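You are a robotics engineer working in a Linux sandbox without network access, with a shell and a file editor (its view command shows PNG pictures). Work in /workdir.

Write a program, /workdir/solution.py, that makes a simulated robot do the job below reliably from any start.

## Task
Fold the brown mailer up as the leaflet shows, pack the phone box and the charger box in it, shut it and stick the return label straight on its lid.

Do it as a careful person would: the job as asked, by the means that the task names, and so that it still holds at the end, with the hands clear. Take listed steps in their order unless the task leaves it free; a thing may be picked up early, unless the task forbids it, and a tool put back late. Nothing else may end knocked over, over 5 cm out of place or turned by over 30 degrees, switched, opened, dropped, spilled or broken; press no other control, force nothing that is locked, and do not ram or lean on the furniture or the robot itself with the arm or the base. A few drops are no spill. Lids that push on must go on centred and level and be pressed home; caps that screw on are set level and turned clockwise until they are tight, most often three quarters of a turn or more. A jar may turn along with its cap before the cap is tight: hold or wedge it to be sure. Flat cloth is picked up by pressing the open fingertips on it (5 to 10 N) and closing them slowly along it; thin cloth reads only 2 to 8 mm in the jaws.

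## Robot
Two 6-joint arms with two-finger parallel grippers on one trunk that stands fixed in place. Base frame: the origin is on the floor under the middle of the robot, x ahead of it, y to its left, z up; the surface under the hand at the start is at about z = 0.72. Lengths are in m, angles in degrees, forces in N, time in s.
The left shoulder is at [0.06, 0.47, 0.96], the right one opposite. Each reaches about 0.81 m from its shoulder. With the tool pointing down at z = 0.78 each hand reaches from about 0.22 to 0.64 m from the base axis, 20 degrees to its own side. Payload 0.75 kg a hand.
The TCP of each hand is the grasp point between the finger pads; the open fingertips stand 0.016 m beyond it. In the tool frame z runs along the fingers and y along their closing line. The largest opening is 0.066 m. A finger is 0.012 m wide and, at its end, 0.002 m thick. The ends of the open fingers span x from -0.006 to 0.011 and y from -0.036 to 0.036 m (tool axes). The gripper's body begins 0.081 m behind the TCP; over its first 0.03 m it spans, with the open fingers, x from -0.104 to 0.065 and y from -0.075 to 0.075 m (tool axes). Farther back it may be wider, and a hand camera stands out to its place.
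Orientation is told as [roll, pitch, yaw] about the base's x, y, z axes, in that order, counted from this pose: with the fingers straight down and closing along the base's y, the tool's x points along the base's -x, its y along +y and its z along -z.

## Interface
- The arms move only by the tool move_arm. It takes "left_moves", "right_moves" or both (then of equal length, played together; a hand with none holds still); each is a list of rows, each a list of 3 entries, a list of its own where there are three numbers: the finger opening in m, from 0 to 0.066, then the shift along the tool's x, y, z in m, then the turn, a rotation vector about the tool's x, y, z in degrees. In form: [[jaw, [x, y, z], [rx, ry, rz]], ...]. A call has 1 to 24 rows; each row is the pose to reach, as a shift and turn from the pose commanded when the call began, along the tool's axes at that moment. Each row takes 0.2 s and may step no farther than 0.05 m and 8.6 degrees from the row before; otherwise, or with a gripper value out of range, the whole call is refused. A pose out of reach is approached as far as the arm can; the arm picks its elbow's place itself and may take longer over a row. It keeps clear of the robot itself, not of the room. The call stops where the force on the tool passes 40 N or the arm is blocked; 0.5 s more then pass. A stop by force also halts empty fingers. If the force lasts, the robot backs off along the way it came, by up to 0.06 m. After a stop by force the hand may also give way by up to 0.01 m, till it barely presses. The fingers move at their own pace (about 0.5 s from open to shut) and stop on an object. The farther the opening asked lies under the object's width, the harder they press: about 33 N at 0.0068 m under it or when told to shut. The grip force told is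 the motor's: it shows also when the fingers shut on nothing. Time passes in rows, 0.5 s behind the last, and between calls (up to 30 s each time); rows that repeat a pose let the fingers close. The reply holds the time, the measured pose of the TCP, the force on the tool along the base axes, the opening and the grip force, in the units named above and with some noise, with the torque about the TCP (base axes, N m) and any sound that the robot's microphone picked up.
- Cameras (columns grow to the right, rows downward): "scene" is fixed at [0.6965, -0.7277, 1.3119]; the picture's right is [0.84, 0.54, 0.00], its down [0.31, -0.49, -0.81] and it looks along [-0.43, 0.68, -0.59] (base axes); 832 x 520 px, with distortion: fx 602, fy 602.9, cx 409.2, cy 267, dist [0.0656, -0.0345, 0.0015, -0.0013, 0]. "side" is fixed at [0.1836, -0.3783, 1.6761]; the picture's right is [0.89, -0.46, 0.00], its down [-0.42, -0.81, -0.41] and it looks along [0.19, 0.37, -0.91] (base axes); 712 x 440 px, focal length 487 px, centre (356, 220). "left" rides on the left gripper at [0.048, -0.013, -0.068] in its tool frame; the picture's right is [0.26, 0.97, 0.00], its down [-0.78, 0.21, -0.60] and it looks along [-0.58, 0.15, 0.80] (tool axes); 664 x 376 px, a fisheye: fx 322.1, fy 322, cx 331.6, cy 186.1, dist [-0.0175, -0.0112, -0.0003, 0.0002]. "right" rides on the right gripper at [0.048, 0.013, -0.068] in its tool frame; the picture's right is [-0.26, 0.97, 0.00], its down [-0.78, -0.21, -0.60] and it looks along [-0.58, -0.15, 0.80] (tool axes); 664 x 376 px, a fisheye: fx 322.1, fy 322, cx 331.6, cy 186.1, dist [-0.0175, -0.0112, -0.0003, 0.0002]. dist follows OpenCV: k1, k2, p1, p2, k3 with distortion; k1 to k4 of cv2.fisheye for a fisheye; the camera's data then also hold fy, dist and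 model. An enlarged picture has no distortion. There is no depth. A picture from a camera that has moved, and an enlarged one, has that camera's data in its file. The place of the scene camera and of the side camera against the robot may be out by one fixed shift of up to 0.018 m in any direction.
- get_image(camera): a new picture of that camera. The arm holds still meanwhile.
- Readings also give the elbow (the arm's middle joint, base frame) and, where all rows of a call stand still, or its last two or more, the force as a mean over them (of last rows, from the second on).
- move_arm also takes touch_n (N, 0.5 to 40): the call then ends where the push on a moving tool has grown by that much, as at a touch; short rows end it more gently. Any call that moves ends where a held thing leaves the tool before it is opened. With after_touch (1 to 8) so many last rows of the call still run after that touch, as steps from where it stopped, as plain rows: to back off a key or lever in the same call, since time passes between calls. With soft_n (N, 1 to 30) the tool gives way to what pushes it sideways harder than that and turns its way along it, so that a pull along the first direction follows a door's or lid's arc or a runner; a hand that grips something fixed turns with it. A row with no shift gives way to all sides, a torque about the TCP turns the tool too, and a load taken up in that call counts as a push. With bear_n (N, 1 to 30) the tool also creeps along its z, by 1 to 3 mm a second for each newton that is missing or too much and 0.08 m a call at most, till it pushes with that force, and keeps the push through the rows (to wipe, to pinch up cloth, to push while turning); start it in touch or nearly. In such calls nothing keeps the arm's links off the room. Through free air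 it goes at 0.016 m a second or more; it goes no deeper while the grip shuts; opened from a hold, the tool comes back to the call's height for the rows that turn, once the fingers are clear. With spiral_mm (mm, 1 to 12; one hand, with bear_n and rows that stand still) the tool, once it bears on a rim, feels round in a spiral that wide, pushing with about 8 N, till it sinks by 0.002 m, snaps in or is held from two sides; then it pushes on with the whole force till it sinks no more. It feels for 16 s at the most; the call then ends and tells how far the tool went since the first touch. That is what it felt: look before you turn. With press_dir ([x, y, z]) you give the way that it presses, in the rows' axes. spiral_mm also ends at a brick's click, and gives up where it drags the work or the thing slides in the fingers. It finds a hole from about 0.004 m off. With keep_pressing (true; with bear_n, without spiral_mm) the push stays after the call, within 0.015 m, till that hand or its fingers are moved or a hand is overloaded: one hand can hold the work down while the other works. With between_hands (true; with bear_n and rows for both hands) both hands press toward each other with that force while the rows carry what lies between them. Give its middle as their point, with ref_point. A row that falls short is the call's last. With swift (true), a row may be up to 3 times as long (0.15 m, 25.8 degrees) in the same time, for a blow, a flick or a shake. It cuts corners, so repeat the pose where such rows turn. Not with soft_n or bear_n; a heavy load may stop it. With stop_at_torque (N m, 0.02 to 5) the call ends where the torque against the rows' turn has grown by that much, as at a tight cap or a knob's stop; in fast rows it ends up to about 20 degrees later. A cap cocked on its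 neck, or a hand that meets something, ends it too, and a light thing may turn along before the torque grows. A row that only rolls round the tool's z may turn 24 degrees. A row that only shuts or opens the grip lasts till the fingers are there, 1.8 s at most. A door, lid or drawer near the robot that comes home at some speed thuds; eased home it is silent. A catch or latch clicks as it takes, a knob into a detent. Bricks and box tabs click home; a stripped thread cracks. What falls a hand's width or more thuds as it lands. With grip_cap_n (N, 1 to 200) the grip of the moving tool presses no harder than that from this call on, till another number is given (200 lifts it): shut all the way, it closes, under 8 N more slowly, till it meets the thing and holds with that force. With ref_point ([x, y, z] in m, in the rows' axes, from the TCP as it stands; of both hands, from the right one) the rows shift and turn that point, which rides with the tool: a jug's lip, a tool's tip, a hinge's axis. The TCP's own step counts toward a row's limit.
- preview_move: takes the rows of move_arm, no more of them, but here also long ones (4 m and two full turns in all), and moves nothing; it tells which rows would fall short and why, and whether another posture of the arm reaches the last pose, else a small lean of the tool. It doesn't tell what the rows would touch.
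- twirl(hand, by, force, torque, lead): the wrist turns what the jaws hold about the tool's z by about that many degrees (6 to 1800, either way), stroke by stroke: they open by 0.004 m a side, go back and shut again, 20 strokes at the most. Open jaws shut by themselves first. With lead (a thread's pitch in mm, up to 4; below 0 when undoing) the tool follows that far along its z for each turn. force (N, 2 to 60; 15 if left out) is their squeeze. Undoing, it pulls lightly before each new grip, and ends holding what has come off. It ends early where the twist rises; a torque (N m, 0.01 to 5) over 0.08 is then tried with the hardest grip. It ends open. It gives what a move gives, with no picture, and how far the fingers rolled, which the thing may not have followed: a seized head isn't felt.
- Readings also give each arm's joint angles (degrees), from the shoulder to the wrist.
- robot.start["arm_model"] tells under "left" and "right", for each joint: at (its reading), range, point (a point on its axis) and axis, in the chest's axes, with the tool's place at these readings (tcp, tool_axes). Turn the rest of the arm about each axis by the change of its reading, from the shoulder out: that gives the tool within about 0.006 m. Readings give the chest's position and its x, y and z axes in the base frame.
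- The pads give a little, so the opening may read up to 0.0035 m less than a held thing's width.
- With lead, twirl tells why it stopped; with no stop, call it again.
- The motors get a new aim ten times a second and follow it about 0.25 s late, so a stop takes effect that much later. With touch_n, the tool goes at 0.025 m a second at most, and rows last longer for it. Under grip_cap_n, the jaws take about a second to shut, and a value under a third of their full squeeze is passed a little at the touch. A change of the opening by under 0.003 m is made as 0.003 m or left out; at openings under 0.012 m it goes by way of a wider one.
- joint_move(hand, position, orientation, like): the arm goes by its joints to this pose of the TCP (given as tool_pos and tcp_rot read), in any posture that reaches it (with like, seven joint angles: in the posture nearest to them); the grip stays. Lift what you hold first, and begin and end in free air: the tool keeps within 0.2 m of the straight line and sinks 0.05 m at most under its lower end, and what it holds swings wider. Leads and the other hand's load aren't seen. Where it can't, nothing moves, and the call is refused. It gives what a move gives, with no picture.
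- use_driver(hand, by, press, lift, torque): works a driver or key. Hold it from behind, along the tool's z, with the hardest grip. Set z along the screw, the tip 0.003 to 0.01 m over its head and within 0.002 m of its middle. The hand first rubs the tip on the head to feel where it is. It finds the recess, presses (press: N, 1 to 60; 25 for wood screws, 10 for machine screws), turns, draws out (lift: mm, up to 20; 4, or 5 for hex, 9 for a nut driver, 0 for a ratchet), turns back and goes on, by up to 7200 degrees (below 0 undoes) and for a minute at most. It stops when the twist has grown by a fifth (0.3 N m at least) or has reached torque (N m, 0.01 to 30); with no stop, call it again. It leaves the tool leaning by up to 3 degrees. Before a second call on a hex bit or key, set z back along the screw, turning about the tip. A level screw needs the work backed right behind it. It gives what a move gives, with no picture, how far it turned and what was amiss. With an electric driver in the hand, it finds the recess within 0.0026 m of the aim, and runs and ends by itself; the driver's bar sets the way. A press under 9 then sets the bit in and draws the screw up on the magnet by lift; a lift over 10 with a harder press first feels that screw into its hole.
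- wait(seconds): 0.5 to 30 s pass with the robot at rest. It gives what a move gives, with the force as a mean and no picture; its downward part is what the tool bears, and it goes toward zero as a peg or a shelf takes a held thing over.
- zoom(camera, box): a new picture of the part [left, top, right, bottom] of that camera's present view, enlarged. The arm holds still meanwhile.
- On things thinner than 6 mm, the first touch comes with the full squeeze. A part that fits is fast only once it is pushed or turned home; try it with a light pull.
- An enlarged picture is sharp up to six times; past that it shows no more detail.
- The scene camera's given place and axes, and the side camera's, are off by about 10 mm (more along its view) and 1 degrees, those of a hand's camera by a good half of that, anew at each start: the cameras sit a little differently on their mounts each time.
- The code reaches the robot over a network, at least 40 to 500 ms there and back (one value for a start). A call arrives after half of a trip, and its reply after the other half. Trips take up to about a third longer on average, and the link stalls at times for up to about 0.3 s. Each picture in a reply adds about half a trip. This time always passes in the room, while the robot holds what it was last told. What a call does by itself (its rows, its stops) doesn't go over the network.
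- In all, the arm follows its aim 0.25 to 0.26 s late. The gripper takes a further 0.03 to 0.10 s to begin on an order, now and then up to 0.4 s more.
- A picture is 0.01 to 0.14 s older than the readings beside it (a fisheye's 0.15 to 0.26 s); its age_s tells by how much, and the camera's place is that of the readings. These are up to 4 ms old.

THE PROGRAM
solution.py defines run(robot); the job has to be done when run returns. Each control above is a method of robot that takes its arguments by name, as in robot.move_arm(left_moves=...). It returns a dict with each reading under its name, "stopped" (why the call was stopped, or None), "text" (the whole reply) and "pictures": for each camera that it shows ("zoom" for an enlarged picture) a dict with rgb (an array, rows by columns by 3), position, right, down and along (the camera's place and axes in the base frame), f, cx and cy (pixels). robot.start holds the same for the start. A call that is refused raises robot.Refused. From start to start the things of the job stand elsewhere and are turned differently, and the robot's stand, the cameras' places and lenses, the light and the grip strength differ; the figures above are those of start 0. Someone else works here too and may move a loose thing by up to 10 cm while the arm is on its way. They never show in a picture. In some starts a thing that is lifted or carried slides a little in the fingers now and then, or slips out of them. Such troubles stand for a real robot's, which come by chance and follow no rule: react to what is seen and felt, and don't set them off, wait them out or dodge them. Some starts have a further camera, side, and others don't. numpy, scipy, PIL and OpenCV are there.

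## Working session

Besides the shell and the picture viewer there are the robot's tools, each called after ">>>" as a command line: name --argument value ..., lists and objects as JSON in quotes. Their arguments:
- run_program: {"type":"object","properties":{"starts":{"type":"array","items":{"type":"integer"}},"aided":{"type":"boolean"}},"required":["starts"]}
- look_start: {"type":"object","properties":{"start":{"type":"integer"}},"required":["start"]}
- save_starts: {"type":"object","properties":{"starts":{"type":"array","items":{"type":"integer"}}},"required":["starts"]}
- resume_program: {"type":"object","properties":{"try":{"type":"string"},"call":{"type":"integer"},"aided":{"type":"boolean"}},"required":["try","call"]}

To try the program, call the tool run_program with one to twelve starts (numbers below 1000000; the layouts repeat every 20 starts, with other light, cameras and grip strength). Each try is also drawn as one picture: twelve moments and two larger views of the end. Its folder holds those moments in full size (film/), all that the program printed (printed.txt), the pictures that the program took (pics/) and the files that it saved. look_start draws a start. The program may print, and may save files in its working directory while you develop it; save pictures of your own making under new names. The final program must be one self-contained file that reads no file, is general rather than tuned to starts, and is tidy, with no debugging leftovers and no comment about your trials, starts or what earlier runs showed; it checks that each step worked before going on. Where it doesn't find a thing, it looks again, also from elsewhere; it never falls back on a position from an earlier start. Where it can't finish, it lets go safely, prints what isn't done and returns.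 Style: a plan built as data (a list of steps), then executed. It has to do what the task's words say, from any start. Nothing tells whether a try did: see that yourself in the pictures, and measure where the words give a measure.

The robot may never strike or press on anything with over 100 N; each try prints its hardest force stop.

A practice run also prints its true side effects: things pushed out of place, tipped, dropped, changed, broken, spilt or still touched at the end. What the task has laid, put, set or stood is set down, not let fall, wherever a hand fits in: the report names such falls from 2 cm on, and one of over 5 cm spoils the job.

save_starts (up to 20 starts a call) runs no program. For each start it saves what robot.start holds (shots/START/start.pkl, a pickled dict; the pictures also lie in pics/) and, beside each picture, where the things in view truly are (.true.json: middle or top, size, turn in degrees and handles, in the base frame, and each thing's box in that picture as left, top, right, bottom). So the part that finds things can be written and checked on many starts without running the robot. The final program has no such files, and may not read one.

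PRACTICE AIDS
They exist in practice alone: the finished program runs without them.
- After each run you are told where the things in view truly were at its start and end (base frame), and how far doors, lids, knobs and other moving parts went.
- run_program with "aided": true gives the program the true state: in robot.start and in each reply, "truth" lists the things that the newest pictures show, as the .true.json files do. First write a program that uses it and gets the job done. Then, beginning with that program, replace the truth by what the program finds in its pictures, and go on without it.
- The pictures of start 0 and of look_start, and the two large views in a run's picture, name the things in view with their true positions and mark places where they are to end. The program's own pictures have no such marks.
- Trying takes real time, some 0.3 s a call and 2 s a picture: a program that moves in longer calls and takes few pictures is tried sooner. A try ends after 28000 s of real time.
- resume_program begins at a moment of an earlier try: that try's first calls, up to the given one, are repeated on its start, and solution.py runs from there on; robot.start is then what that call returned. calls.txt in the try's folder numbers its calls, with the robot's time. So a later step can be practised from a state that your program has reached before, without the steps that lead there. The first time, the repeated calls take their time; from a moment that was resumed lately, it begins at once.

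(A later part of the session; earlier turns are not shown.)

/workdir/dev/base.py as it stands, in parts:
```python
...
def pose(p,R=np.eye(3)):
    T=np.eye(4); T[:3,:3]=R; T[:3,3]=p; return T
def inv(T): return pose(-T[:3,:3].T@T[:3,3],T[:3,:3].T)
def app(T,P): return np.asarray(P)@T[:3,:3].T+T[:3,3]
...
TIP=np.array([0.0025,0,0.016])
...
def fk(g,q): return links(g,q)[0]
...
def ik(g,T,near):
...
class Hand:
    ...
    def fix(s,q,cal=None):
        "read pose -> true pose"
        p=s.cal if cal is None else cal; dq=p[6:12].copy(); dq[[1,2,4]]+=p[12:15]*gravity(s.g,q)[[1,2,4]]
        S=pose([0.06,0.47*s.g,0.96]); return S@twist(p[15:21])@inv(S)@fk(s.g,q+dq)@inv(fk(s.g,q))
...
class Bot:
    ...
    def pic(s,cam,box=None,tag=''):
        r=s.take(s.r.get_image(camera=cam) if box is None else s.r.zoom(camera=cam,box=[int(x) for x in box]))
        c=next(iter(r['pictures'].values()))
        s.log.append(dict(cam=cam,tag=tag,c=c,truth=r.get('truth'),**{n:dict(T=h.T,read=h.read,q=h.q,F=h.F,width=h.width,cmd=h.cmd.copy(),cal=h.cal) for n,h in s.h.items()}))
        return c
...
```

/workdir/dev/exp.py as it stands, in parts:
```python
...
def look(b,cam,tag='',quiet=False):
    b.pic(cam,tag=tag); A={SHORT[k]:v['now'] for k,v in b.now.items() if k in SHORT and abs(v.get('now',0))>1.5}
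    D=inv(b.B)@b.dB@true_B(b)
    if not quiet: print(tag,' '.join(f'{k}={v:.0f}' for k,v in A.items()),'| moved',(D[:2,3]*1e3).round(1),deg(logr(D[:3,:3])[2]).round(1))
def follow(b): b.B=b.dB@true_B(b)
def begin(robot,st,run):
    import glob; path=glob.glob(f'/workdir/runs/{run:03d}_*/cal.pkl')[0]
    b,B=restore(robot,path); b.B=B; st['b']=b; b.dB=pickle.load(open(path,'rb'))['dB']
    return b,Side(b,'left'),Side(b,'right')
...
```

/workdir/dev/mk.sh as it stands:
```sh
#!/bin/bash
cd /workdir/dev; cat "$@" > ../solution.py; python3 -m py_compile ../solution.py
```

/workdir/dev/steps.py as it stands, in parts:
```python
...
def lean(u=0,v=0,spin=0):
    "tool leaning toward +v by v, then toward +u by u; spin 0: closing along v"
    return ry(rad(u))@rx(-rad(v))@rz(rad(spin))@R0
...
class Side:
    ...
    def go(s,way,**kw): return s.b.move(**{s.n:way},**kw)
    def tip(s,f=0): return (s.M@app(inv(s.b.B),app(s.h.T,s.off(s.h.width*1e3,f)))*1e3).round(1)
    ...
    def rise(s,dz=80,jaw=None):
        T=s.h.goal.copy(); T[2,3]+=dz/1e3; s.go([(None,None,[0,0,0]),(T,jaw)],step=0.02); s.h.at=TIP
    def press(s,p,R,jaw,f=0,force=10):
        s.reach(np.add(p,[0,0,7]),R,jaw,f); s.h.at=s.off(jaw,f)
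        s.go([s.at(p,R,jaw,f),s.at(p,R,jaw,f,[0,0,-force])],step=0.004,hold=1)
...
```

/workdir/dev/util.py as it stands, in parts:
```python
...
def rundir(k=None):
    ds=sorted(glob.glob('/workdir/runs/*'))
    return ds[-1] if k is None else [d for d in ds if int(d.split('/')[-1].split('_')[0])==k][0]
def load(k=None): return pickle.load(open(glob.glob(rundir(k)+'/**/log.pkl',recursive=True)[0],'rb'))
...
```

```bash
cd /workdir/dev; cat > ml.py <<'E'
exec(open('base.py').read()); from util import *
k=int(sys.argv[1]); d=pickle.load(open(rundir(int(sys.argv[2]))+'/cal.pkl','rb')); H={n:Hand(n) for n in SIDE}
M=pickle.load(open(rundir(k)+'/mlog.pkl','rb'))
for m in M[int(sys.argv[3]):]:
    h=H[m['n']]; h.cal=d['cal'][m['n']]; T=h.fix(m['q'])@m['read']; G=h.fix(m['path'][-1])@fk(h.g,m['path'][-1])
    f=lambda T:(app(inv(d['B']),app(T,TIP))*1e3).round(1)
    print(m['t'],m['n'][0],f(T),f(G),'F',m['F'].round(0),'q',deg(m['q']).round(0),'cmd-q',deg(ik(h.g,m['cmd'],m['q'])[0]-m['q']).round(1),'STOP' if m['stopped'] else '')
E
python3 ml.py 25 25 -10; tail -12 ../runs/025_start16/calls.txt | cut -c1-200
```

```text
57.4 r [ -79.2 -299.3  261.8] [ -81.  -300.6  262. ] F [-1. -1. -3.] q [ 37.  -3. 105.   0.  77.  37.] cmd-q [-0.2 -1.4 -0.9 -0.   0.6  0.6] 
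63.4 l [ 22.6 119.3  67.6] [ 23.9 119.9  71.5] F [-3.  4.  1.] q [ 38.  25. 111.  24.  30. -58.] cmd-q [ 0.  -0.7 -1.1 -0.2  0.5  0.1] 
65.2 l [ 21.8 119.5   9.9] [ 23.9 119.9  11.5] F [-2.  2.  2.] q [ 38.  33. 111.  32.  22. -67.] cmd-q [-0.  -0.4 -0.7  0.3  0.2 -0.2] 
66.5 l [ 24.6 119.7  11.6] [ 23.9 119.9  11.5] F [-1. -0. -3.] q [ 37.  33. 111.  33.  23. -67.] cmd-q [-0.2 -1.8 -0.8 -0.5  0.1  1. ] 
68.5 l [ 24.9 119.5   5.4] [ 23.9 119.9   4.5] F [-3. -0. 14.] q [ 38.  34. 110.  33.  22. -68.] cmd-q [-0.3  0.7  0.  -0.5  0.1 -0.2] 
72.7 l [74.7 39.3  5.7] [65.7 26.9  4.5] F [-7. 10. 20.] q [ 40.  48.  80.  21.  41. -66.] cmd-q [ 1.3  1.  -0.1  0.3 -0.6 -0.4] 
74.0 l [74.5 37.7  5.7] [65.7 26.9  4.5] F [ 1.  8. 22.] q [ 40.  48.  80.  22.  41. -67.] cmd-q [ 2.2  1.1  0.8  0.8 -0.9 -0.3] 
75.2 l [74.6 36.1  5.9] [65.7 26.9  4.5] F [ 2. -1.  2.] q [ 40.  48.  81.  22.  40. -67.] cmd-q [ 3.   1.4  0.8  1.2 -1.3  0.4] STOP
77.1 l [65.2 19.1 95.1] [74.6 36.1 85.9] F [-0.  1. -3.] q [ 41.  38.  80.  20.  48. -62.] cmd-q [ 0.2 -0.7 -0.7  0.  -0.1  0.3] 
81.2 l [-29.5 243.3 266.6] [-23.8 257.2 262.9] F [ 4. -2.  1.] q [ 34.  -7. 109.   1.  75.  32.] cmd-q [-0.2  0.1 -0.4 -0.1  0.8  0.7] 
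31 57.4 s move_arm
32 63.4 s move_arm
33 65.2 s move_arm
34 66.5 s move_arm
35 68.5 s move_arm
36 72.7 s move_arm
37 74.0 s move_arm
38 75.2 s move_arm
39 77.1 s move_arm
40 77.4 s get_image
41 81.2 s move_arm
42 82.5 s wait
```

```bash
cd /workdir/dev; cat > e5.py <<'E'
def trial(s,p,R,f,span,a0,force,cap,names,d):
    b=s.b
    def rep(t): b.pic(s.n,tag=t); print(t,s.h.width,s.h.grip,s.tip(f)[[0,2]],s.tip(-f)[[0,2]],[b.truth[n]['now'] for n in names])
    s.press(p,R(a0),66,f,force=force); p=np.add(p,d)
    s.h.jaw=(span-6)/1e3; s.go(s.pose(p,R(a0),span,f),hold=3,grip_cap_n=cap); rep('shut')
    for a in(1,4,7,10,14,20,28,36):
        s.h.jaw=s.h.width-0.005
        s.go(s.pose(p,R(a),span,f),turn=1.5); rep(str(a))
        if s.h.grip<1.5: break
    ok=s.h.grip>1.5
    if not ok: s.rise(30,0.066); look(b,s.n); follow(b)
    return ok
@guard
def run(robot,st):
    b,L,R=begin(robot,st,25)
    if trial(L,(-51,45,3),lambda a:lean(a,0,-90),1,62.5,-2.8,14,9,['front wall'],(1.5,0,0)): return
    if trial(L,(-46,0,3),lambda a:lean(a,15,-90),1,58,-2.8,14,9,['front wall'],(1.5,0,0)): return
E
./mk.sh base.py model.py calib.py exp.py steps.py e5.py
```

```text
(no output)
```

>>> resume_program --try "025_start16" --call 42 --aided true

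```text
start 16: the program ran to its end; ended at 126 s after 32 calls; force stops 1, the hardest at 40 N; side effects: none; picture: runs/026_start16/film.png
truly, at the start (base frame, m): brown mailer middle [0.332, 0.109, 0.721], turned -75.0 degrees; phone box middle [0.606, 0.345, 0.729], turned 110.0 degrees; brown mailer inside top [0.336, 0.11, 0.723], turned -75.0 degrees; charger box middle [0.371, 0.387, 0.729], turned 49.0 degrees; return label middle [0.522, -0.174, 0.795], turned -90.0 degrees; brown mailer right outer wall middle [0.364, -0.015, 0.721], turned to -0.0 degrees (shut 90.0, open 0.0); brown mailer right wall top middle [0.373, -0.046, 0.721], turned to 0.0 degrees (shut 90.0, open 0.0); brown mailer right inner wall middle [0.381, -0.078, 0.721], turned to 0.0 degrees (shut 90.0, open 0.0); brown mailer right front ear middle [0.28, -0.028, 0.721], turned to -0.0 degrees (shut 90.0, open 0.0); brown mailer right back ear middle [0.444, 0.015, 0.721], turned to 0.0 degrees (shut 90.0, open 0.0); brown mailer front wall middle [0.249, 0.088, 0.721], turned to 0.0 degrees (shut 90.0, open 0.0); brown mailer left inner wall middle [0.283, 0.296, 0.721], turned to 0.0 degrees (shut 90.0, open 0.0); brown mailer back wall middle [0.415, 0.131, 0.721], turned to -0.0 degrees (shut 90.0, open 0.0); brown mailer left wall top middle [0.291, 0.265, 0.721], turned to 0.0 degrees (shut 90.0, open 0.0); brown mailer left outer wall middle [0.3, 0.233, 0.721], turned to -0.0 degrees (shut 90.0, open 0.0); brown mailer left back ear middle [0.384, 0.247, 0.721], turned to 0.0 degrees (shut 90.0, open 0.0)
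truly, at the end (base frame, m): brown mailer middle [0.384, 0.043, 0.722], turned -85.0 degrees; phone box middle [0.606, 0.345, 0.729], turned 110.0 degrees; brown mailer inside top [0.388, 0.043, 0.723], turned -85.0 degrees; charger box middle [0.371, 0.387, 0.729], turned 49.0 degrees; return label middle [0.522, -0.174, 0.795], turned -90.0 degrees; brown mailer front wall middle [0.298, 0.035, 0.722], turned to 0.8 degrees (shut 90.0, open 0.0); brown mailer left front ear middle [0.289, 0.155, 0.722], turned to 0.0 degrees (shut 90.0, open 0.0); brown mailer right front ear middle [0.31, -0.084, 0.722], turned to 0.0 degrees (shut 90.0, open 0.0); brown mailer left outer wall middle [0.373, 0.17, 0.722], turned to 0.0 degrees (shut 90.0, open 0.0); brown mailer right outer wall middle [0.395, -0.085, 0.722], turned to 0.1 degrees (shut 90.0, open 0.0); brown mailer back wall middle [0.47, 0.05, 0.722], turned to -0.0 degrees (shut 90.0, open 0.0); brown mailer left wall top middle [0.37, 0.203, 0.722], turned to -0.0 degrees (shut 90.0, open 0.0); brown mailer right wall top middle [0.398, -0.118, 0.722], turned to -0.1 degrees (shut 90.0, open 0.0); brown mailer left back ear middle [0.458, 0.169, 0.722], turned to 0.7 degrees (shut 90.0, open 0.0); brown mailer right back ear middle [0.479, -0.069, 0.722], turned to 0.2 degrees (shut 90.0, open 0.0); brown mailer left inner wall middle [0.367, 0.235, 0.722], turned to -0.0 degrees (shut 90.0, open 0.0)
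truly, parts that move: brown mailer right outer wall turns from 90 (shut) to 0 (open) degrees: -0 at the start, -0 to 0.4 on the way, 0.1 at the end; brown mailer right wall top turns from 90 (shut) to 0 (open) degrees: 0 at the start, -0.1 to 0 on the way, -0.1 at the end; brown mailer right inner wall turns from 90 (shut) to 0 (open) degrees: 0 at the start, 0 to 0 on the way, -0 at the end; brown mailer right front ear turns from 90 (shut) to 0 (open) degrees: -0 at the start, -0 to -0 on the way, 0 at the end; brown mailer right back ear turns from 90 (shut) to 0 (open) degrees: 0 at the start, 0 to 0.2 on the way, 0.2 at the end; brown mailer front wall turns from 90 (shut) to 0 (open) degrees: 0 at the start, 0 to 13.5 on the way, 0.8 at the end; brown mailer left inner wall turns from 90 (shut) to 0 (open) degrees: 0 at the start, 0 to 0 on the way, -0 at the end; brown mailer back wall turns from 90 (shut) to 0 (open) degrees: -0 at the start, -0 to -0 on the way, -0 at the end
shut 0.0636 8.7 [-51.3   3.6] [-116.9    1.6] [0.7]
1 0.0634 8.3 [-51.1   3.8] [-116.5    5.5] [4.4]
4 0.0634 8.7 [-51.4   3.5] [-116.5    8.6] [7.5]
7 0.0632 7.4 [-51.2   3.6] [-115.8   12. ] [10.8]
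10 0.063 6.7 [-51.4   3.6] [-115.4   15. ] [13.5]
14 0.0603 0.1 [-51.6   3.8] [-112.2   18.2] [0.2]
  | moved [ 0.9 -0. ] -0.1
shut 0.0609 7.1 [-46.7   5. ] [-109.6    3.2] [0.4]
1 0.0567 0.1 [-48.7   5.1] [-107.3    6.7] [0.8]
  | moved [ 5.8 -1.7] -0.3
```

```bash
cd /workdir; ls; ls dev; wc -l dev/*.py; cat dev/base.py
```

```text
__pycache__
dev
geo.py
pics
poses.json
rect.py
runs
shots
solution.py
start0
tab.py
top.py
a1.py
a2.py
a3.py
a4.py
a5.py
a6.py
base.py
cal6.pkl
calib.py
e1.py
e2.py
e3.py
e4.py
e5.py
e6.py
exp.py
lay.py
mk.sh
ml.py
model.py
outl.py
steps.py
util.py
   14 dev/a1.py
   23 dev/a2.py
    7 dev/a3.py
    8 dev/a4.py
   19 dev/a5.py
    8 dev/a6.py
  180 dev/base.py
   54 dev/calib.py
   25 dev/e1.py
   20 dev/e2.py
   25 dev/e3.py
   31 dev/e4.py
   17 dev/e5.py
    7 dev/e6.py
   41 dev/exp.py
   25 dev/lay.py
    7 dev/ml.py
   57 dev/model.py
   11 dev/outl.py
   36 dev/steps.py
   16 dev/util.py
  631 total
import numpy as np, cv2, pickle, time
from scipy.optimize import least_squares
np.set_printoptions(precision=4,suppress=True,linewidth=160)
R0=np.diag([-1.,1,-1]); TABLE=0.72; SIDE={'left':1,'right':-1}; UP=np.array([0,0,1.])
norm=np.linalg.norm
def unit(v): v=np.asarray(v,float); return v/norm(v)
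def rot(v): return cv2.Rodrigues(np.asarray(v,float))[0]
def logr(R):
    w=np.array([R[2,1]-R[1,2],R[0,2]-R[2,0],R[1,0]-R[0,1]])/2; s=norm(w); c=(np.trace(R)-1)/2
    if s<1e-6 and c<0: return cv2.Rodrigues(np.ascontiguousarray(R))[0].ravel()
    return w*(np.arctan2(s,c)/s if s>1e-9 else 1)
def rx(a): c,s=np.cos(a),np.sin(a); return np.array([[1,0,0],[0,c,-s],[0,s,c]])
def ry(a): c,s=np.cos(a),np.sin(a); return np.array([[c,0,s],[0,1,0],[-s,0,c]])
def rz(a): c,s=np.cos(a),np.sin(a); return np.array([[c,-s,0],[s,c,0],[0,0,1]])
rad=np.radians; deg=np.degrees
def pose(p,R=np.eye(3)):
    T=np.eye(4); T[:3,:3]=R; T[:3,3]=p; return T
def inv(T): return pose(-T[:3,:3].T@T[:3,3],T[:3,:3].T)
def app(T,P): return np.asarray(P)@T[:3,:3].T+T[:3,3]
def twist(x): return pose(x[:3],rot(x[3:6]))
def blend(A,B,t): return pose(A[:3,3]+t*(B[:3,3]-A[:3,3]),A[:3,:3]@rot(t*logr(A[:3,:3].T@B[:3,:3])))
def aim(az,tilt,roll=0):
    "tool leaning by tilt so that it points toward azimuth az; roll 0: tool -x toward az"
    return rz(rad(az))@ry(-rad(tilt))@R0@rz(rad(roll))
TIP=np.array([0.0025,0,0.016])
def at_tip(p,R,off=TIP): return pose(np.asarray(p)-R@off,R)
LIM=rad([[-175,175],[-104,70],[2,178],[-175,175],[-105,126],[-175,175]])
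UPPER=np.array([0.0596,0,0.3]); FORE=0.3; HAND=0.1997
def links(g,q):
    S=np.array([0.06,0.47*g,0.96]); R1=rz(-g*q[0]); R2=R1@ry(q[1]); E=S+R2@UPPER; R3=R2@ry(q[2]); W=E+R3[:,2]*FORE
    R4=R3@rz(-g*q[3]); R=R4@ry(q[4])@rz(-g*q[5])
    return pose(W+R[:,2]*HAND,R),np.array([S,S,E,W,W,W]),np.array([-g*UP,R1[:,1],R1[:,1],-g*R3[:,2],R4[:,1],-g*R[:,2]])
def fk(g,q): return links(g,q)[0]
def jac(g,q,p=None):
    T,P,A=links(g,q); return np.vstack([np.cross(A,(T[:3,3] if p is None else p)-P).T,A.T])
def gravity(g,q):
    T,P,A=links(g,q); pts=np.array([(P[1]+P[2])/2,(P[2]+P[4])/2,app(T,[0,0,-0.11])]); m=np.array([[1,1,1],[1,1,1],[0,1,1],[0,0,1],[0,0,1],[0,0,1]])*[0.8,0.9,0.9]
    return -9.81*(m*((pts[None,:,1]-P[:,1,None])*A[:,0,None]-(pts[None,:,0]-P[:,0,None])*A[:,1,None])).sum(1)
def ik(g,T,near):
    "joint angles nearest to `near`, and by how much the pose is out of range"
    d=T[:3,3]-T[:3,2]*HAND-[0.06,0.47*g,0.96]; a=np.arctan2(d[1],d[0]); r=np.hypot(d[0],d[1]); D=norm(d); U=norm(UPPER); b=np.arctan2(UPPER[0],UPPER[2])
    e=np.arccos(np.clip((D*D-U*U-FORE**2)/(2*U*FORE),-1,1))
    q2=np.arctan2(r,d[2])-np.arctan2(FORE*np.sin(e),U+FORE*np.cos(e))-b; q3=e+b
    M=(rz(a)@ry(q2+q3)).T@T[:3,:3]; best=None
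    for s in(1,-1):
        q=np.array([-g*a,q2,q3,-g*np.arctan2(s*M[1,2],s*M[0,2]),s*np.arccos(np.clip(M[2,2],-1,1)),-g*np.arctan2(s*M[2,1],-s*M[2,0])])
        for j in(3,5): q[j]+=2*np.pi*np.round((near[j]-q[j])/(2*np.pi))
        if best is None or norm(q-near)<norm(best-near): best=q
    return best,max(0,D-U-FORE+0.004)*10+np.maximum(0,np.maximum(LIM[:,0]-best,best-LIM[:,1])).sum()
def project(c,P,T=None):
    "pixels of base-frame points; T: camera pose (columns right, down, along)"
    if T is None: T=cam_pose(c)
    d=(np.asarray(P)-T[:3,3])@T[:3,:3]; k=c.get('dist')
    if c.get('model')=='fisheye':
        r=np.hypot(d[...,0],d[...,1])+1e-12; t=np.minimum(np.arctan2(r,d[...,2]),1.6); t2=t*t
        g=t*(1+t2*(k[0]+t2*(k[1]+t2*(k[2]+t2*k[3]))))/r; x=d[...,0]*g; y=d[...,1]*g
    else:
        z=np.maximum(d[...,2],1e-4); x=d[...,0]/z; y=d[...,1]/z
        if k is not None:
            r2=np.minimum(x*x+y*y,1.5); g=1+r2*(k[0]+r2*(k[1]+r2*k[4]))
            x,y=x*g+2*k[2]*x*y+k[3]*(r2+2*x*x),y*g+k[2]*(r2+2*y*y)+2*k[3]*x*y
    return np.stack([x*c['f']+c['cx'],y*c.get('fy',c['f'])+c['cy']],-1)
def cam_pose(c):
    u,_,v=np.linalg.svd(np.array([c['right'],c['down'],c['along']]).T); return pose(c['position'],u@v)
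def read_pose(r,h):
    a=rad(r[h+'_tcp_rot']); return pose(r[h+'_tool_pos'],rz(a[2])@ry(a[1])@rx(a[0])@R0)
class Hand:
    def __init__(s,name): s.name=name; s.g=SIDE[name]; s.cal=np.zeros(21); s.q=None; s.side=np.zeros(6); s.trim=np.zeros(6); s.push=np.zeros(3); s.at=TIP
    def fix(s,q,cal=None):
        "read pose -> true pose"
        p=s.cal if cal is None else cal; dq=p[6:12].copy(); dq[[1,2,4]]+=p[12:15]*gravity(s.g,q)[[1,2,4]]
        S=pose([0.06,0.47*s.g,0.96]); return S@twist(p[15:21])@inv(S)@fk(s.g,q+dq)@inv(fk(s.g,q))
    @property
    def T(s): return s.fix(s.q)@s.read
    def to_read(s,T,near):
        q,_=ik(s.g,T,near)
        for _ in range(2): Tr=inv(s.fix(q))@T; q,bad=ik(s.g,Tr,q)
        return Tr,q,bad
class Bot:
    def __init__(s,robot):
        s.r=robot; s.log=[]; s.mlog=[]; s.h={n:Hand(n) for n in SIDE}; s.truth={}; s.now={}
        r=robot.start if 'left_tool_pos' in robot.start else robot.wait(seconds=0.5)
        s.take(r)
        for n,h in s.h.items():
            h.cmd=fk(h.g,h.q-sag(h.g,h.q)); h.qc=h.q.copy(); h.goal=h.T; h.jaw=0.066 if h.width>0.06 else h.width if h.grip<5 else 0
            if r['time']==0: h.cmd[:3,:3]=R0
    def take(s,r,tag=''):
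        if 'left_tool_pos' in r:
            for n,h in s.h.items():
                h.read=read_pose(r,n); h.F=np.array(r.get(n+'_mean force',r[n+'_contact_force'])); h.width=r[n+'_gripper_width']; h.grip=r[n+'_grasp_force']
                h.q=rad(np.array(r[n+'_joint angles'])[[0,1,3,4,5,6]])
            s.last=r
        s.now={t['name'].replace('brown mailer ',''):t for t in r.get('truth',[])}; s.truth.update(s.now)
        return r
    def move(s,left=None,right=None,step=0.03,turn=7,hold=0,**kw):
        "left/right: true pose, or list of pose | (pose,jaw)"
        ways={}
        for n,w in(('left',left),('right',right)):
            if w is None: continue
            if not isinstance(w,list): w=[w]
            h=s.h[n]; out=[(h.goal,h.jaw,h.push)]
            for x in w:
                x=(x if isinstance(x,tuple) else(x,))+(None,None)
                out.append(tuple(o if v is None else np.asarray(v,float) for o,v in zip(out[-1],x)))
            ways[n]=out
        m=max(len(w) for w in ways.values()); rows={n:[] for n in ways}
        for w in ways.values(): w+= [w[-1]]*(m-len(w))
        for i in range(1,m):
            k=1
            for w in ways.values():
                A,B=w[i-1][0],w[i][0]
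                k=max(k,norm(B[:3,3]-A[:3,3])/step,deg(norm(logr(A[:3,:3].T@B[:3,:3])))/turn,norm(w[i][2]-w[i-1][2])/4)
            k=int(np.ceil(k-1e-6))
            for n,w in ways.items():
                for t in np.arange(1,k+1)/k: rows[n].append((blend(w[i-1][0],w[i][0],t),)+tuple(w[i-1][j]+t*(w[i][j]-w[i-1][j]) for j in(1,2)))
        for n in rows:
            h=s.h[n]; q=h.qc; out=[]
            for T,j,f in rows[n]+[rows[n][-1]]*hold:
                Tr,q1,bad=h.to_read(T,q)
                if bad>0: raise ValueError(f'out of range {n} {bad:.3f} {deg(q1).round()}')
                out.append((servo(h,q,q1,f),j,T,q1,f)); q=q1
            rows[n]=out
        i=0
        while i<len(next(iter(rows.values()))):
            prev={n:rows[n][i-1][0] if i else s.h[n].cmd for n in rows}
            if any(norm(prev[n][:3,3]-rows[n][i][0][:3,3])>0.049 or norm(logr(prev[n][:3,:3].T@rows[n][i][0][:3,:3]))>rad(8.4) for n in rows):
                for n in rows: rows[n].insert(i,(blend(prev[n],rows[n][i][0],0.5),)+rows[n][i][1:])
            else: i+=1
        N=i
        for a in range(0,N,24):
            arg={}; before={n:s.h[n].q for n in rows}
            for n in rows:
                Ci=inv(s.h[n].cmd); arg[n+'_moves']=[[float(np.clip(j,0,0.066)),(Ci@T)[:3,3].tolist(),deg(logr((Ci@T)[:3,:3])).tolist()] for T,j,*_ in rows[n][a:a+24]]
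            r=s.take(s.r.move_arm(**arg,**kw))
            for n in rows:
                h=s.h[n]; h.cmd,h.jaw,h.goal,h.qc,h.push=rows[n][a:a+24][-1]
                s.mlog.append(dict(n=n,path=[x[3] for x in rows[n][a:a+24]],cmd=h.cmd,q=h.q,read=h.read,q0=before[n],F=h.F,M=r[n+'_wrist_torque'],hold=hold,stopped=r['stopped'],t=r['time']))
            odd=[l for l in r['text'].split('\n') if not l.startswith(('left_','right_','time','chest','stops so')) and 'joints allow' not in l]
            if odd: print('  !',r['time'],odd)
            if r['stopped'] or 'bear_n' in kw or any('short' in l for l in odd):
                for n in rows: h=s.h[n]; h.cmd=h.read.copy(); h.goal=h.T; h.qc=h.q; h.push=np.zeros(3)
                if r['stopped']: return r
        return r
    def settle(s,*names,tol=0.0012,tries=3):
        for _ in range(tries):
            todo={}
            for n in names:
                h=s.h[n]
                if norm(app(h.T,TIP)-app(h.goal,TIP))<tol: continue
                e=h.qc-ik(h.g,h.read,h.q)[0]; big=np.abs(e)>rad(0.06); same=np.sign(e)*h.side>0.5
                h.trim=h.trim+np.clip(e*np.where(same,0.9,0.4),-0.015,0.015)*big; h.side=np.where(big,np.sign(e),h.side); todo[n]=h.goal
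            if not todo: return
            s.move(**todo,hold=1)
    def jmove(s,**goal):
        "move in joint space; goal: pose or (pose,jaw)"
        ways={}
        for n,x in goal.items():
            h=s.h[n]; T,j=x if isinstance(x,tuple) else(x,h.jaw); near=h.qc.copy(); near[3:]=[0,1.,0]
            q=best_q(h,T); ways[n]=(h.qc,q,h.jaw,j)
        k=int(max(max(np.abs(w[1]-w[0]).max()/rad(5),2) for w in ways.values()))
        path={n:[(s.h[n].fix(q)@fk(s.h[n].g,q),w[2]+t*(w[3]-w[2])) for t in np.arange(1,k+1)/k for q in[w[0]+t*(w[1]-w[0])]] for n,w in ways.items()}
        return s.move(**path,step=0.03,turn=6.5,hold=1)
    def pic(s,cam,box=None,tag=''):
        r=s.take(s.r.get_image(camera=cam) if box is None else s.r.zoom(camera=cam,box=[int(x) for x in box]))
        c=next(iter(r['pictures'].values()))
        s.log.append(dict(cam=cam,tag=tag,c=c,truth=r.get('truth'),**{n:dict(T=h.T,read=h.read,q=h.q,F=h.F,width=h.width,cmd=h.cmd.copy(),cal=h.cal) for n,h in s.h.items()}))
        return c
    def save(s): pickle.dump(s.log,open('log.pkl','wb')); pickle.dump(s.mlog,open('mlog.pkl','wb'))
DEAD=rad([0.25,0.67,0.45,0.15,0.12,0.3])
def sag(g,q): return rad([0,0.14,0.14,0,0.1,0])*gravity(g,q)
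STIFF=np.array([60,245,220,12,37,12.])
def servo(h,q0,q1,push):
    h.side=np.clip(h.side+(q1-q0)/rad(0.15),-1,1)
    give=jac(h.g,q1,app(fk(h.g,q1),h.at))[:3].T@push/STIFF if push.any() else 0
    return fk(h.g,q1-sag(h.g,q1)+DEAD*h.side+h.trim+give)
def best_q(h,T):
    q=h.to_read(T,np.array([0.9,0.5,1.5,0,1.,0]))[1]
    if q[4]<0: q[3:]=[q[3]-np.pi*np.sign(q[3]),-q[4],q[5]-np.pi*np.sign(q[5])]
    return q
def low_tip(R,jaw): return TIP+[0,-np.sign(R[2,1])*(jaw/2+0.001),0]
```

```bash
cd /workdir/dev; cat model.py; cat calib.py
```

```text
CARD=0.0028
def _mirror(p): return p+[(x,-y) for x,y in p[::-1]]
def _panels():
    ear=[(59.6,94.9),(112.9,94.9),(111,121.9),(97.1,146.5),(63.7,146.5),(59.6,142.7)]
    P={'base':(None,None,None,[(56.5,-98.2),(56.5,98.2),(-56.5,98.2),(-56.5,-98.2)]),
       'front':('base',(-56.5,0),(0,1),_mirror([(-104.2,1),(-105.5,5.5),(-109.2,9.3),(-114.7,11.2),(-114.7,94.9),(-56.5,94.9)])),
       'back':('base',(56.5,0),(0,-1),_mirror([(56.5,94.9),(115.3,94.9)])),
       'lid':('back',(115.3,0),(0,-1),_mirror([(115.3,87.2),(225.1,87.2)])),
       'tuck':('lid',(225.1,0),(0,-1),_mirror([(225.1,82.5),(255.5,82.5),(264.2,80.9),(271.3,76),(276.1,69.1),(277.9,61)]))}
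    for s,g in(('L',1),('R',-1)):
        f=lambda p:[(x,g*y) for x,y in p]
        P['front_ear'+s]=('front',(0,g*94.9),(g,0),f([(-x,y) for x,y in ear]))
        P['back_ear'+s]=('back',(0,g*94.9),(g,0),f(ear))
        P['wing'+s]=('lid',(0,g*87.2),(g,0),f([(117.8,87.2),(218.6,87.2),(200.7,136.7),(164.2,136.7),(153,130.4),(138.5,120.4),(128.1,110.5),(122,102.3),(118.6,94.6)]))
        P['outer'+s]=('base',(0,g*98.2),(g,0),f([(56.5,98.2),(57.8,104),(57.8,157.3),(-57.8,157.3),(-57.8,104),(-56.5,98.2)]))
        P['top'+s]=('outer'+s,(0,g*157.3),(g,0),f([(53.6,157.3),(53.4,164.1),(-53.4,164.1),(-53.6,157.3)]))
        tab=[(53.4,164.1),(50.5,220.2),(41,220.2),(38.2,222.9),(20.7,222.9),(18.2,220.2)]
        P['inner'+s]=('top'+s,(0,g*164.1),(g,0),f(tab+[(-x,y) for x,y in tab[::-1]]))
    return P
PANELS=_panels()
SLOTS=[np.array([(a*17.6,g*89.2),(a*41.4,g*89.2),(a*41.4,g*93.7),(a*17.6,g*93.7)])/1e3 for a in(1,-1) for g in(1,-1)]
def frames(B,ang):
    "pose of each panel (flat coordinates, z=0 in the card's middle) for box pose B"
    F={}
    for n,(par,pv,ax,_) in PANELS.items():
        if par is None: F[n]=B@pose([0,0,CARD/2]); continue
        R=rot(np.r_[ax,0]*np.radians(ang.get(n,0.))); p=np.r_[pv,0]/1e3; F[n]=F[par]@pose(p-R@p,R)
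    return F
def flat_edges(step=0.004):
    polys=[np.float32(p[3])/1e3 for p in PANELS.values()]; out=[]
    ins=lambda q:any(cv2.pointPolygonTest(p,(float(q[0]),float(q[1])),False)>=0 for p in polys) and not any(cv2.pointPolygonTest(np.float32(p),(float(q[0]),float(q[1])),False)>0 for p in SLOTS)
    for p in polys+SLOTS:
        for a,b in zip(p,np.roll(p,-1,0)):
            L=np.linalg.norm(b-a); k=int(round(L/step)); t=(b-a)/L
            for i in range(k):
                q=a+(b-a)*(i+.5)/k
                for n in(np.array([t[1],-t[0]]),np.array([-t[1],t[0]])):
                    if ins(q-n*0.001) and not ins(q+n*0.001) and not ins(q+n*0.0035): out.append(np.r_[q,CARD,n,0])
    return np.array(out)
FLAT=flat_edges()
def sample(im,uv): return cv2.remap(im,uv[...,0].astype(np.float32),uv[...,1].astype(np.float32),cv2.INTER_LINEAR,borderMode=cv2.BORDER_REPLICATE)
def fit_flat(c,B,T0,sig=(0.02,0.1),radii=(40,25,15,8,5,3,3)):
    "camera pose from the flat blank's outline"
    im=c['rgb'].astype(np.float32); br=cv2.GaussianBlur(im[...,0]-im[...,2],(0,0),0.8); gr=cv2.GaussianBlur(im.mean(2),(0,0),1.); H,W=br.shape
    P=app(B,FLAT[:,:3]); N=FLAT[:,3:]@B[:3,:3].T; x=np.zeros(6)
    for rr in radii:
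        T=T0@twist(x); u=project(c,P,T); t=project(c,P+np.cross(N,[0,0,1])*1e-3,T)-u; n=np.c_[t[:,1],-t[:,0]]; n/=np.linalg.norm(n,axis=1)[:,None]
        n*=np.sign(((project(c,P+N*1e-3,T)-u)*n).sum(1))[:,None]
        s=np.arange(-rr-1,rr+1.01,0.5); pr=sample(br,u[:,None]+s[None,:,None]*n[:,None]); g=pr[:,:-2]-pr[:,2:]
        k=np.clip(np.argmax(g*(1-0.3*np.abs(s[1:-1])/rr),1),1,g.shape[1]-2); i=np.arange(len(k))
        d=s[1:-1][k]+0.25*np.clip((g[i,k+1]-g[i,k-1])/np.maximum(2*g[i,k]-g[i,k+1]-g[i,k-1],1e-3),-1,1); e=u+d[:,None]*n
        gi=sample(gr,e[:,None]-3*n[:,None])[:,0]; go=sample(gr,e[:,None]+np.array([2,3,4,6.])[None,:,None]*n[:,None]).max(1)
        ok=(g[i,k]>5)&(go>0.55*gi)&(e[:,0]>4)&(e[:,0]<W-5)&(e[:,1]>4)&(e[:,1]<H-5)&(sample(br,e[:,None]-3*n[:,None])[:,0]>20)
        if ok.sum()<10: return None,0,0
        f=lambda x:np.r_[((project(c,P[ok],T0@twist(x))-e[ok])*n[ok]).sum(1),x[:3]/sig[0],x[3:]/sig[1]]
        x=least_squares(f,x,loss='cauchy',f_scale=max(0.5,rr/5),max_nfev=10,x_scale=[.01]*3+[.05]*3).x
    r=f(x)[:-6]; return T0@twist(x),int((abs(r)<1).sum()),float(np.median(abs(r)))
GRID=0.004; GX=np.arange(0.0,0.8,GRID); GY=np.arange(-0.6,0.6,GRID)
def overhead(c,T=None,z=TABLE,gx=GX,gy=GY):
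    P=np.stack(np.broadcast_arrays(gx[:,None],gy[None,:],z),-1); u=project(c,P,T); H,W=c['rgb'].shape[:2]
    ok=(u[...,0]>2)&(u[...,0]<W-3)&(u[...,1]>2)&(u[...,1]<H-3)
    return sample(c['rgb'],u).astype(np.float32),ok
def find_blank(views):
    "rough pose of the flat blank from (camera, pose) pairs"
    E=0
    for c,T in views:
        im,ok=overhead(c,T); v=im.mean(2); ch=(im[...,0]-im[...,2])/(im[...,0]+im[...,2]+20)
        lit=ok&(v>0.55*np.percentile(v[ok],75)); E=E+np.where(ok&(ch>0.13)&(v>40),1.,np.where(lit&(ch<0.1),-1.,0))
    E=np.float32(np.clip(E,-1,1)); E=cv2.copyMakeBorder(E,80,80,80,80,cv2.BORDER_CONSTANT,value=0); best=(-1e9,)
    for a in range(-60,61,3):
        m=np.zeros((161,161),np.uint8)
        for p in PANELS.values(): cv2.fillPoly(m,[np.int32((np.array(p[3])/1e3@rz(rad(a))[:2,:2].T/GRID+80)[:,::-1].round())],1)
        t=np.float32(2.*m-cv2.dilate(m,np.ones((13,13),np.uint8))); sc=cv2.matchTemplate(E,t,cv2.TM_CCORR)/np.abs(t).sum()
        i,j=np.unravel_index(np.argmax(sc),sc.shape)
        if sc[i,j]>best[0]: best=(sc[i,j],GX[i],GY[j],a)
    return pose([best[1],best[2],TABLE],rz(rad(best[3]))),best[0]
PRIOR=np.r_[[0.006]*3,[0.012]*3,[0.012,0.012,0.012,0.02,0.02,0.04],[0.002]*3,[0.0015]*3,[0.002]*3]
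def true_cam(h,shot,cal=None):
    return h.fix(shot['q'],cal)@cam_pose(shot['c'])@twist((h.cal if cal is None else cal)[:6])
def calibrate(b,shots,B):
    "shots: dict(hand,q,c,rel = camera pose in the blank's frame)"
    def unpack(x): return pose(B[:3,3]+x[:3],rz(x[3])@B[:3,:3]),{'left':x[4:25],'right':x[25:46]}
    for s in shots: s['C']=cam_pose(s['c']); s['dep']=np.array([0,0,0.1])
    def res(x):
        Bx,cal=unpack(x); out=[]
        for s in shots:
            p=cal[s['hand']]; e=inv(Bx@s['rel'])@b.h[s['hand']].fix(s['q'],p)@s['C']@twist(p[:6])
            out.append(np.r_[app(e,s['dep'])-s['dep'],logr(e[:3,:3])*0.15]/0.0004)
        return np.r_[np.ravel(out),x[2]/0.003,x[4:25]/PRIOR,x[25:]/PRIOR]
    x=least_squares(res,np.r_[np.zeros(4),b.h['left'].cal,b.h['right'].cal],loss='soft_l1',f_scale=2.5,x_scale=np.r_[[0.003]*4,PRIOR,PRIOR],max_nfev=15).x
    B,cal=unpack(x)
    for n in cal: b.h[n].cal=cal[n]
    return B,np.abs(res(np.r_[np.zeros(4),x[4:]])[:6*len(shots)]).reshape(-1,6).max(1)*0.4
SURVEY=[((0.29,0.05,0.90),0,0,0),((0.33,0.10,0.85),-20,-12,-40),((0.40,0.13,0.84),-70,15,-70),((0.33,0.17,0.84),-90,0,0),((0.33,0.08,0.81),-90,25,25),((0.32,0.06,0.83),-50,30,150),((0.30,0.06,0.82),-30,25,20)]
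def survey(b):
    B,sc=find_blank([(c,None) for c in b.r.start['pictures'].values()]); shots=[]
    park={n:pose([0.33,0.32*g+B[1,3]*0.5,1.0],R0) for n,g in SIDE.items()}
    b.move(**park,step=0.045)
    for n,g in SIDE.items():
        h=b.h[n]
        for p,az,tilt,roll in SURVEY:
            T=at_tip([p[0],p[1]*g+B[1,3]*(0.5 if B[1,3]*g<0 else 1),p[2]],aim(az*g,tilt,roll*g))
            if ik(g,T,h.q)[1]>0: print('skip'); continue
            b.move(**{n:T},hold=2,step=0.045,turn=8); s=dict(hand=n,q=h.q,c=b.pic(n,tag='cal'))
            C,k,r=fit_flat(s['c'],B,true_cam(h,s))
            if k>80 and r<0.5: s['rel']=inv(B)@C; shots.append(s)
            else: print('bad shot',n,k,r)
        b.move(**{n:park[n]},step=0.045,turn=8)
    B,r=calibrate(b,shots,B); print('blank',B[:3,3],deg(logr(B[:3,:3])[2]).round(2),'resid',r.round(1))
    for h in b.h.values(): h.goal=h.fix(h.qc)@fk(h.g,h.qc)
    return B
```

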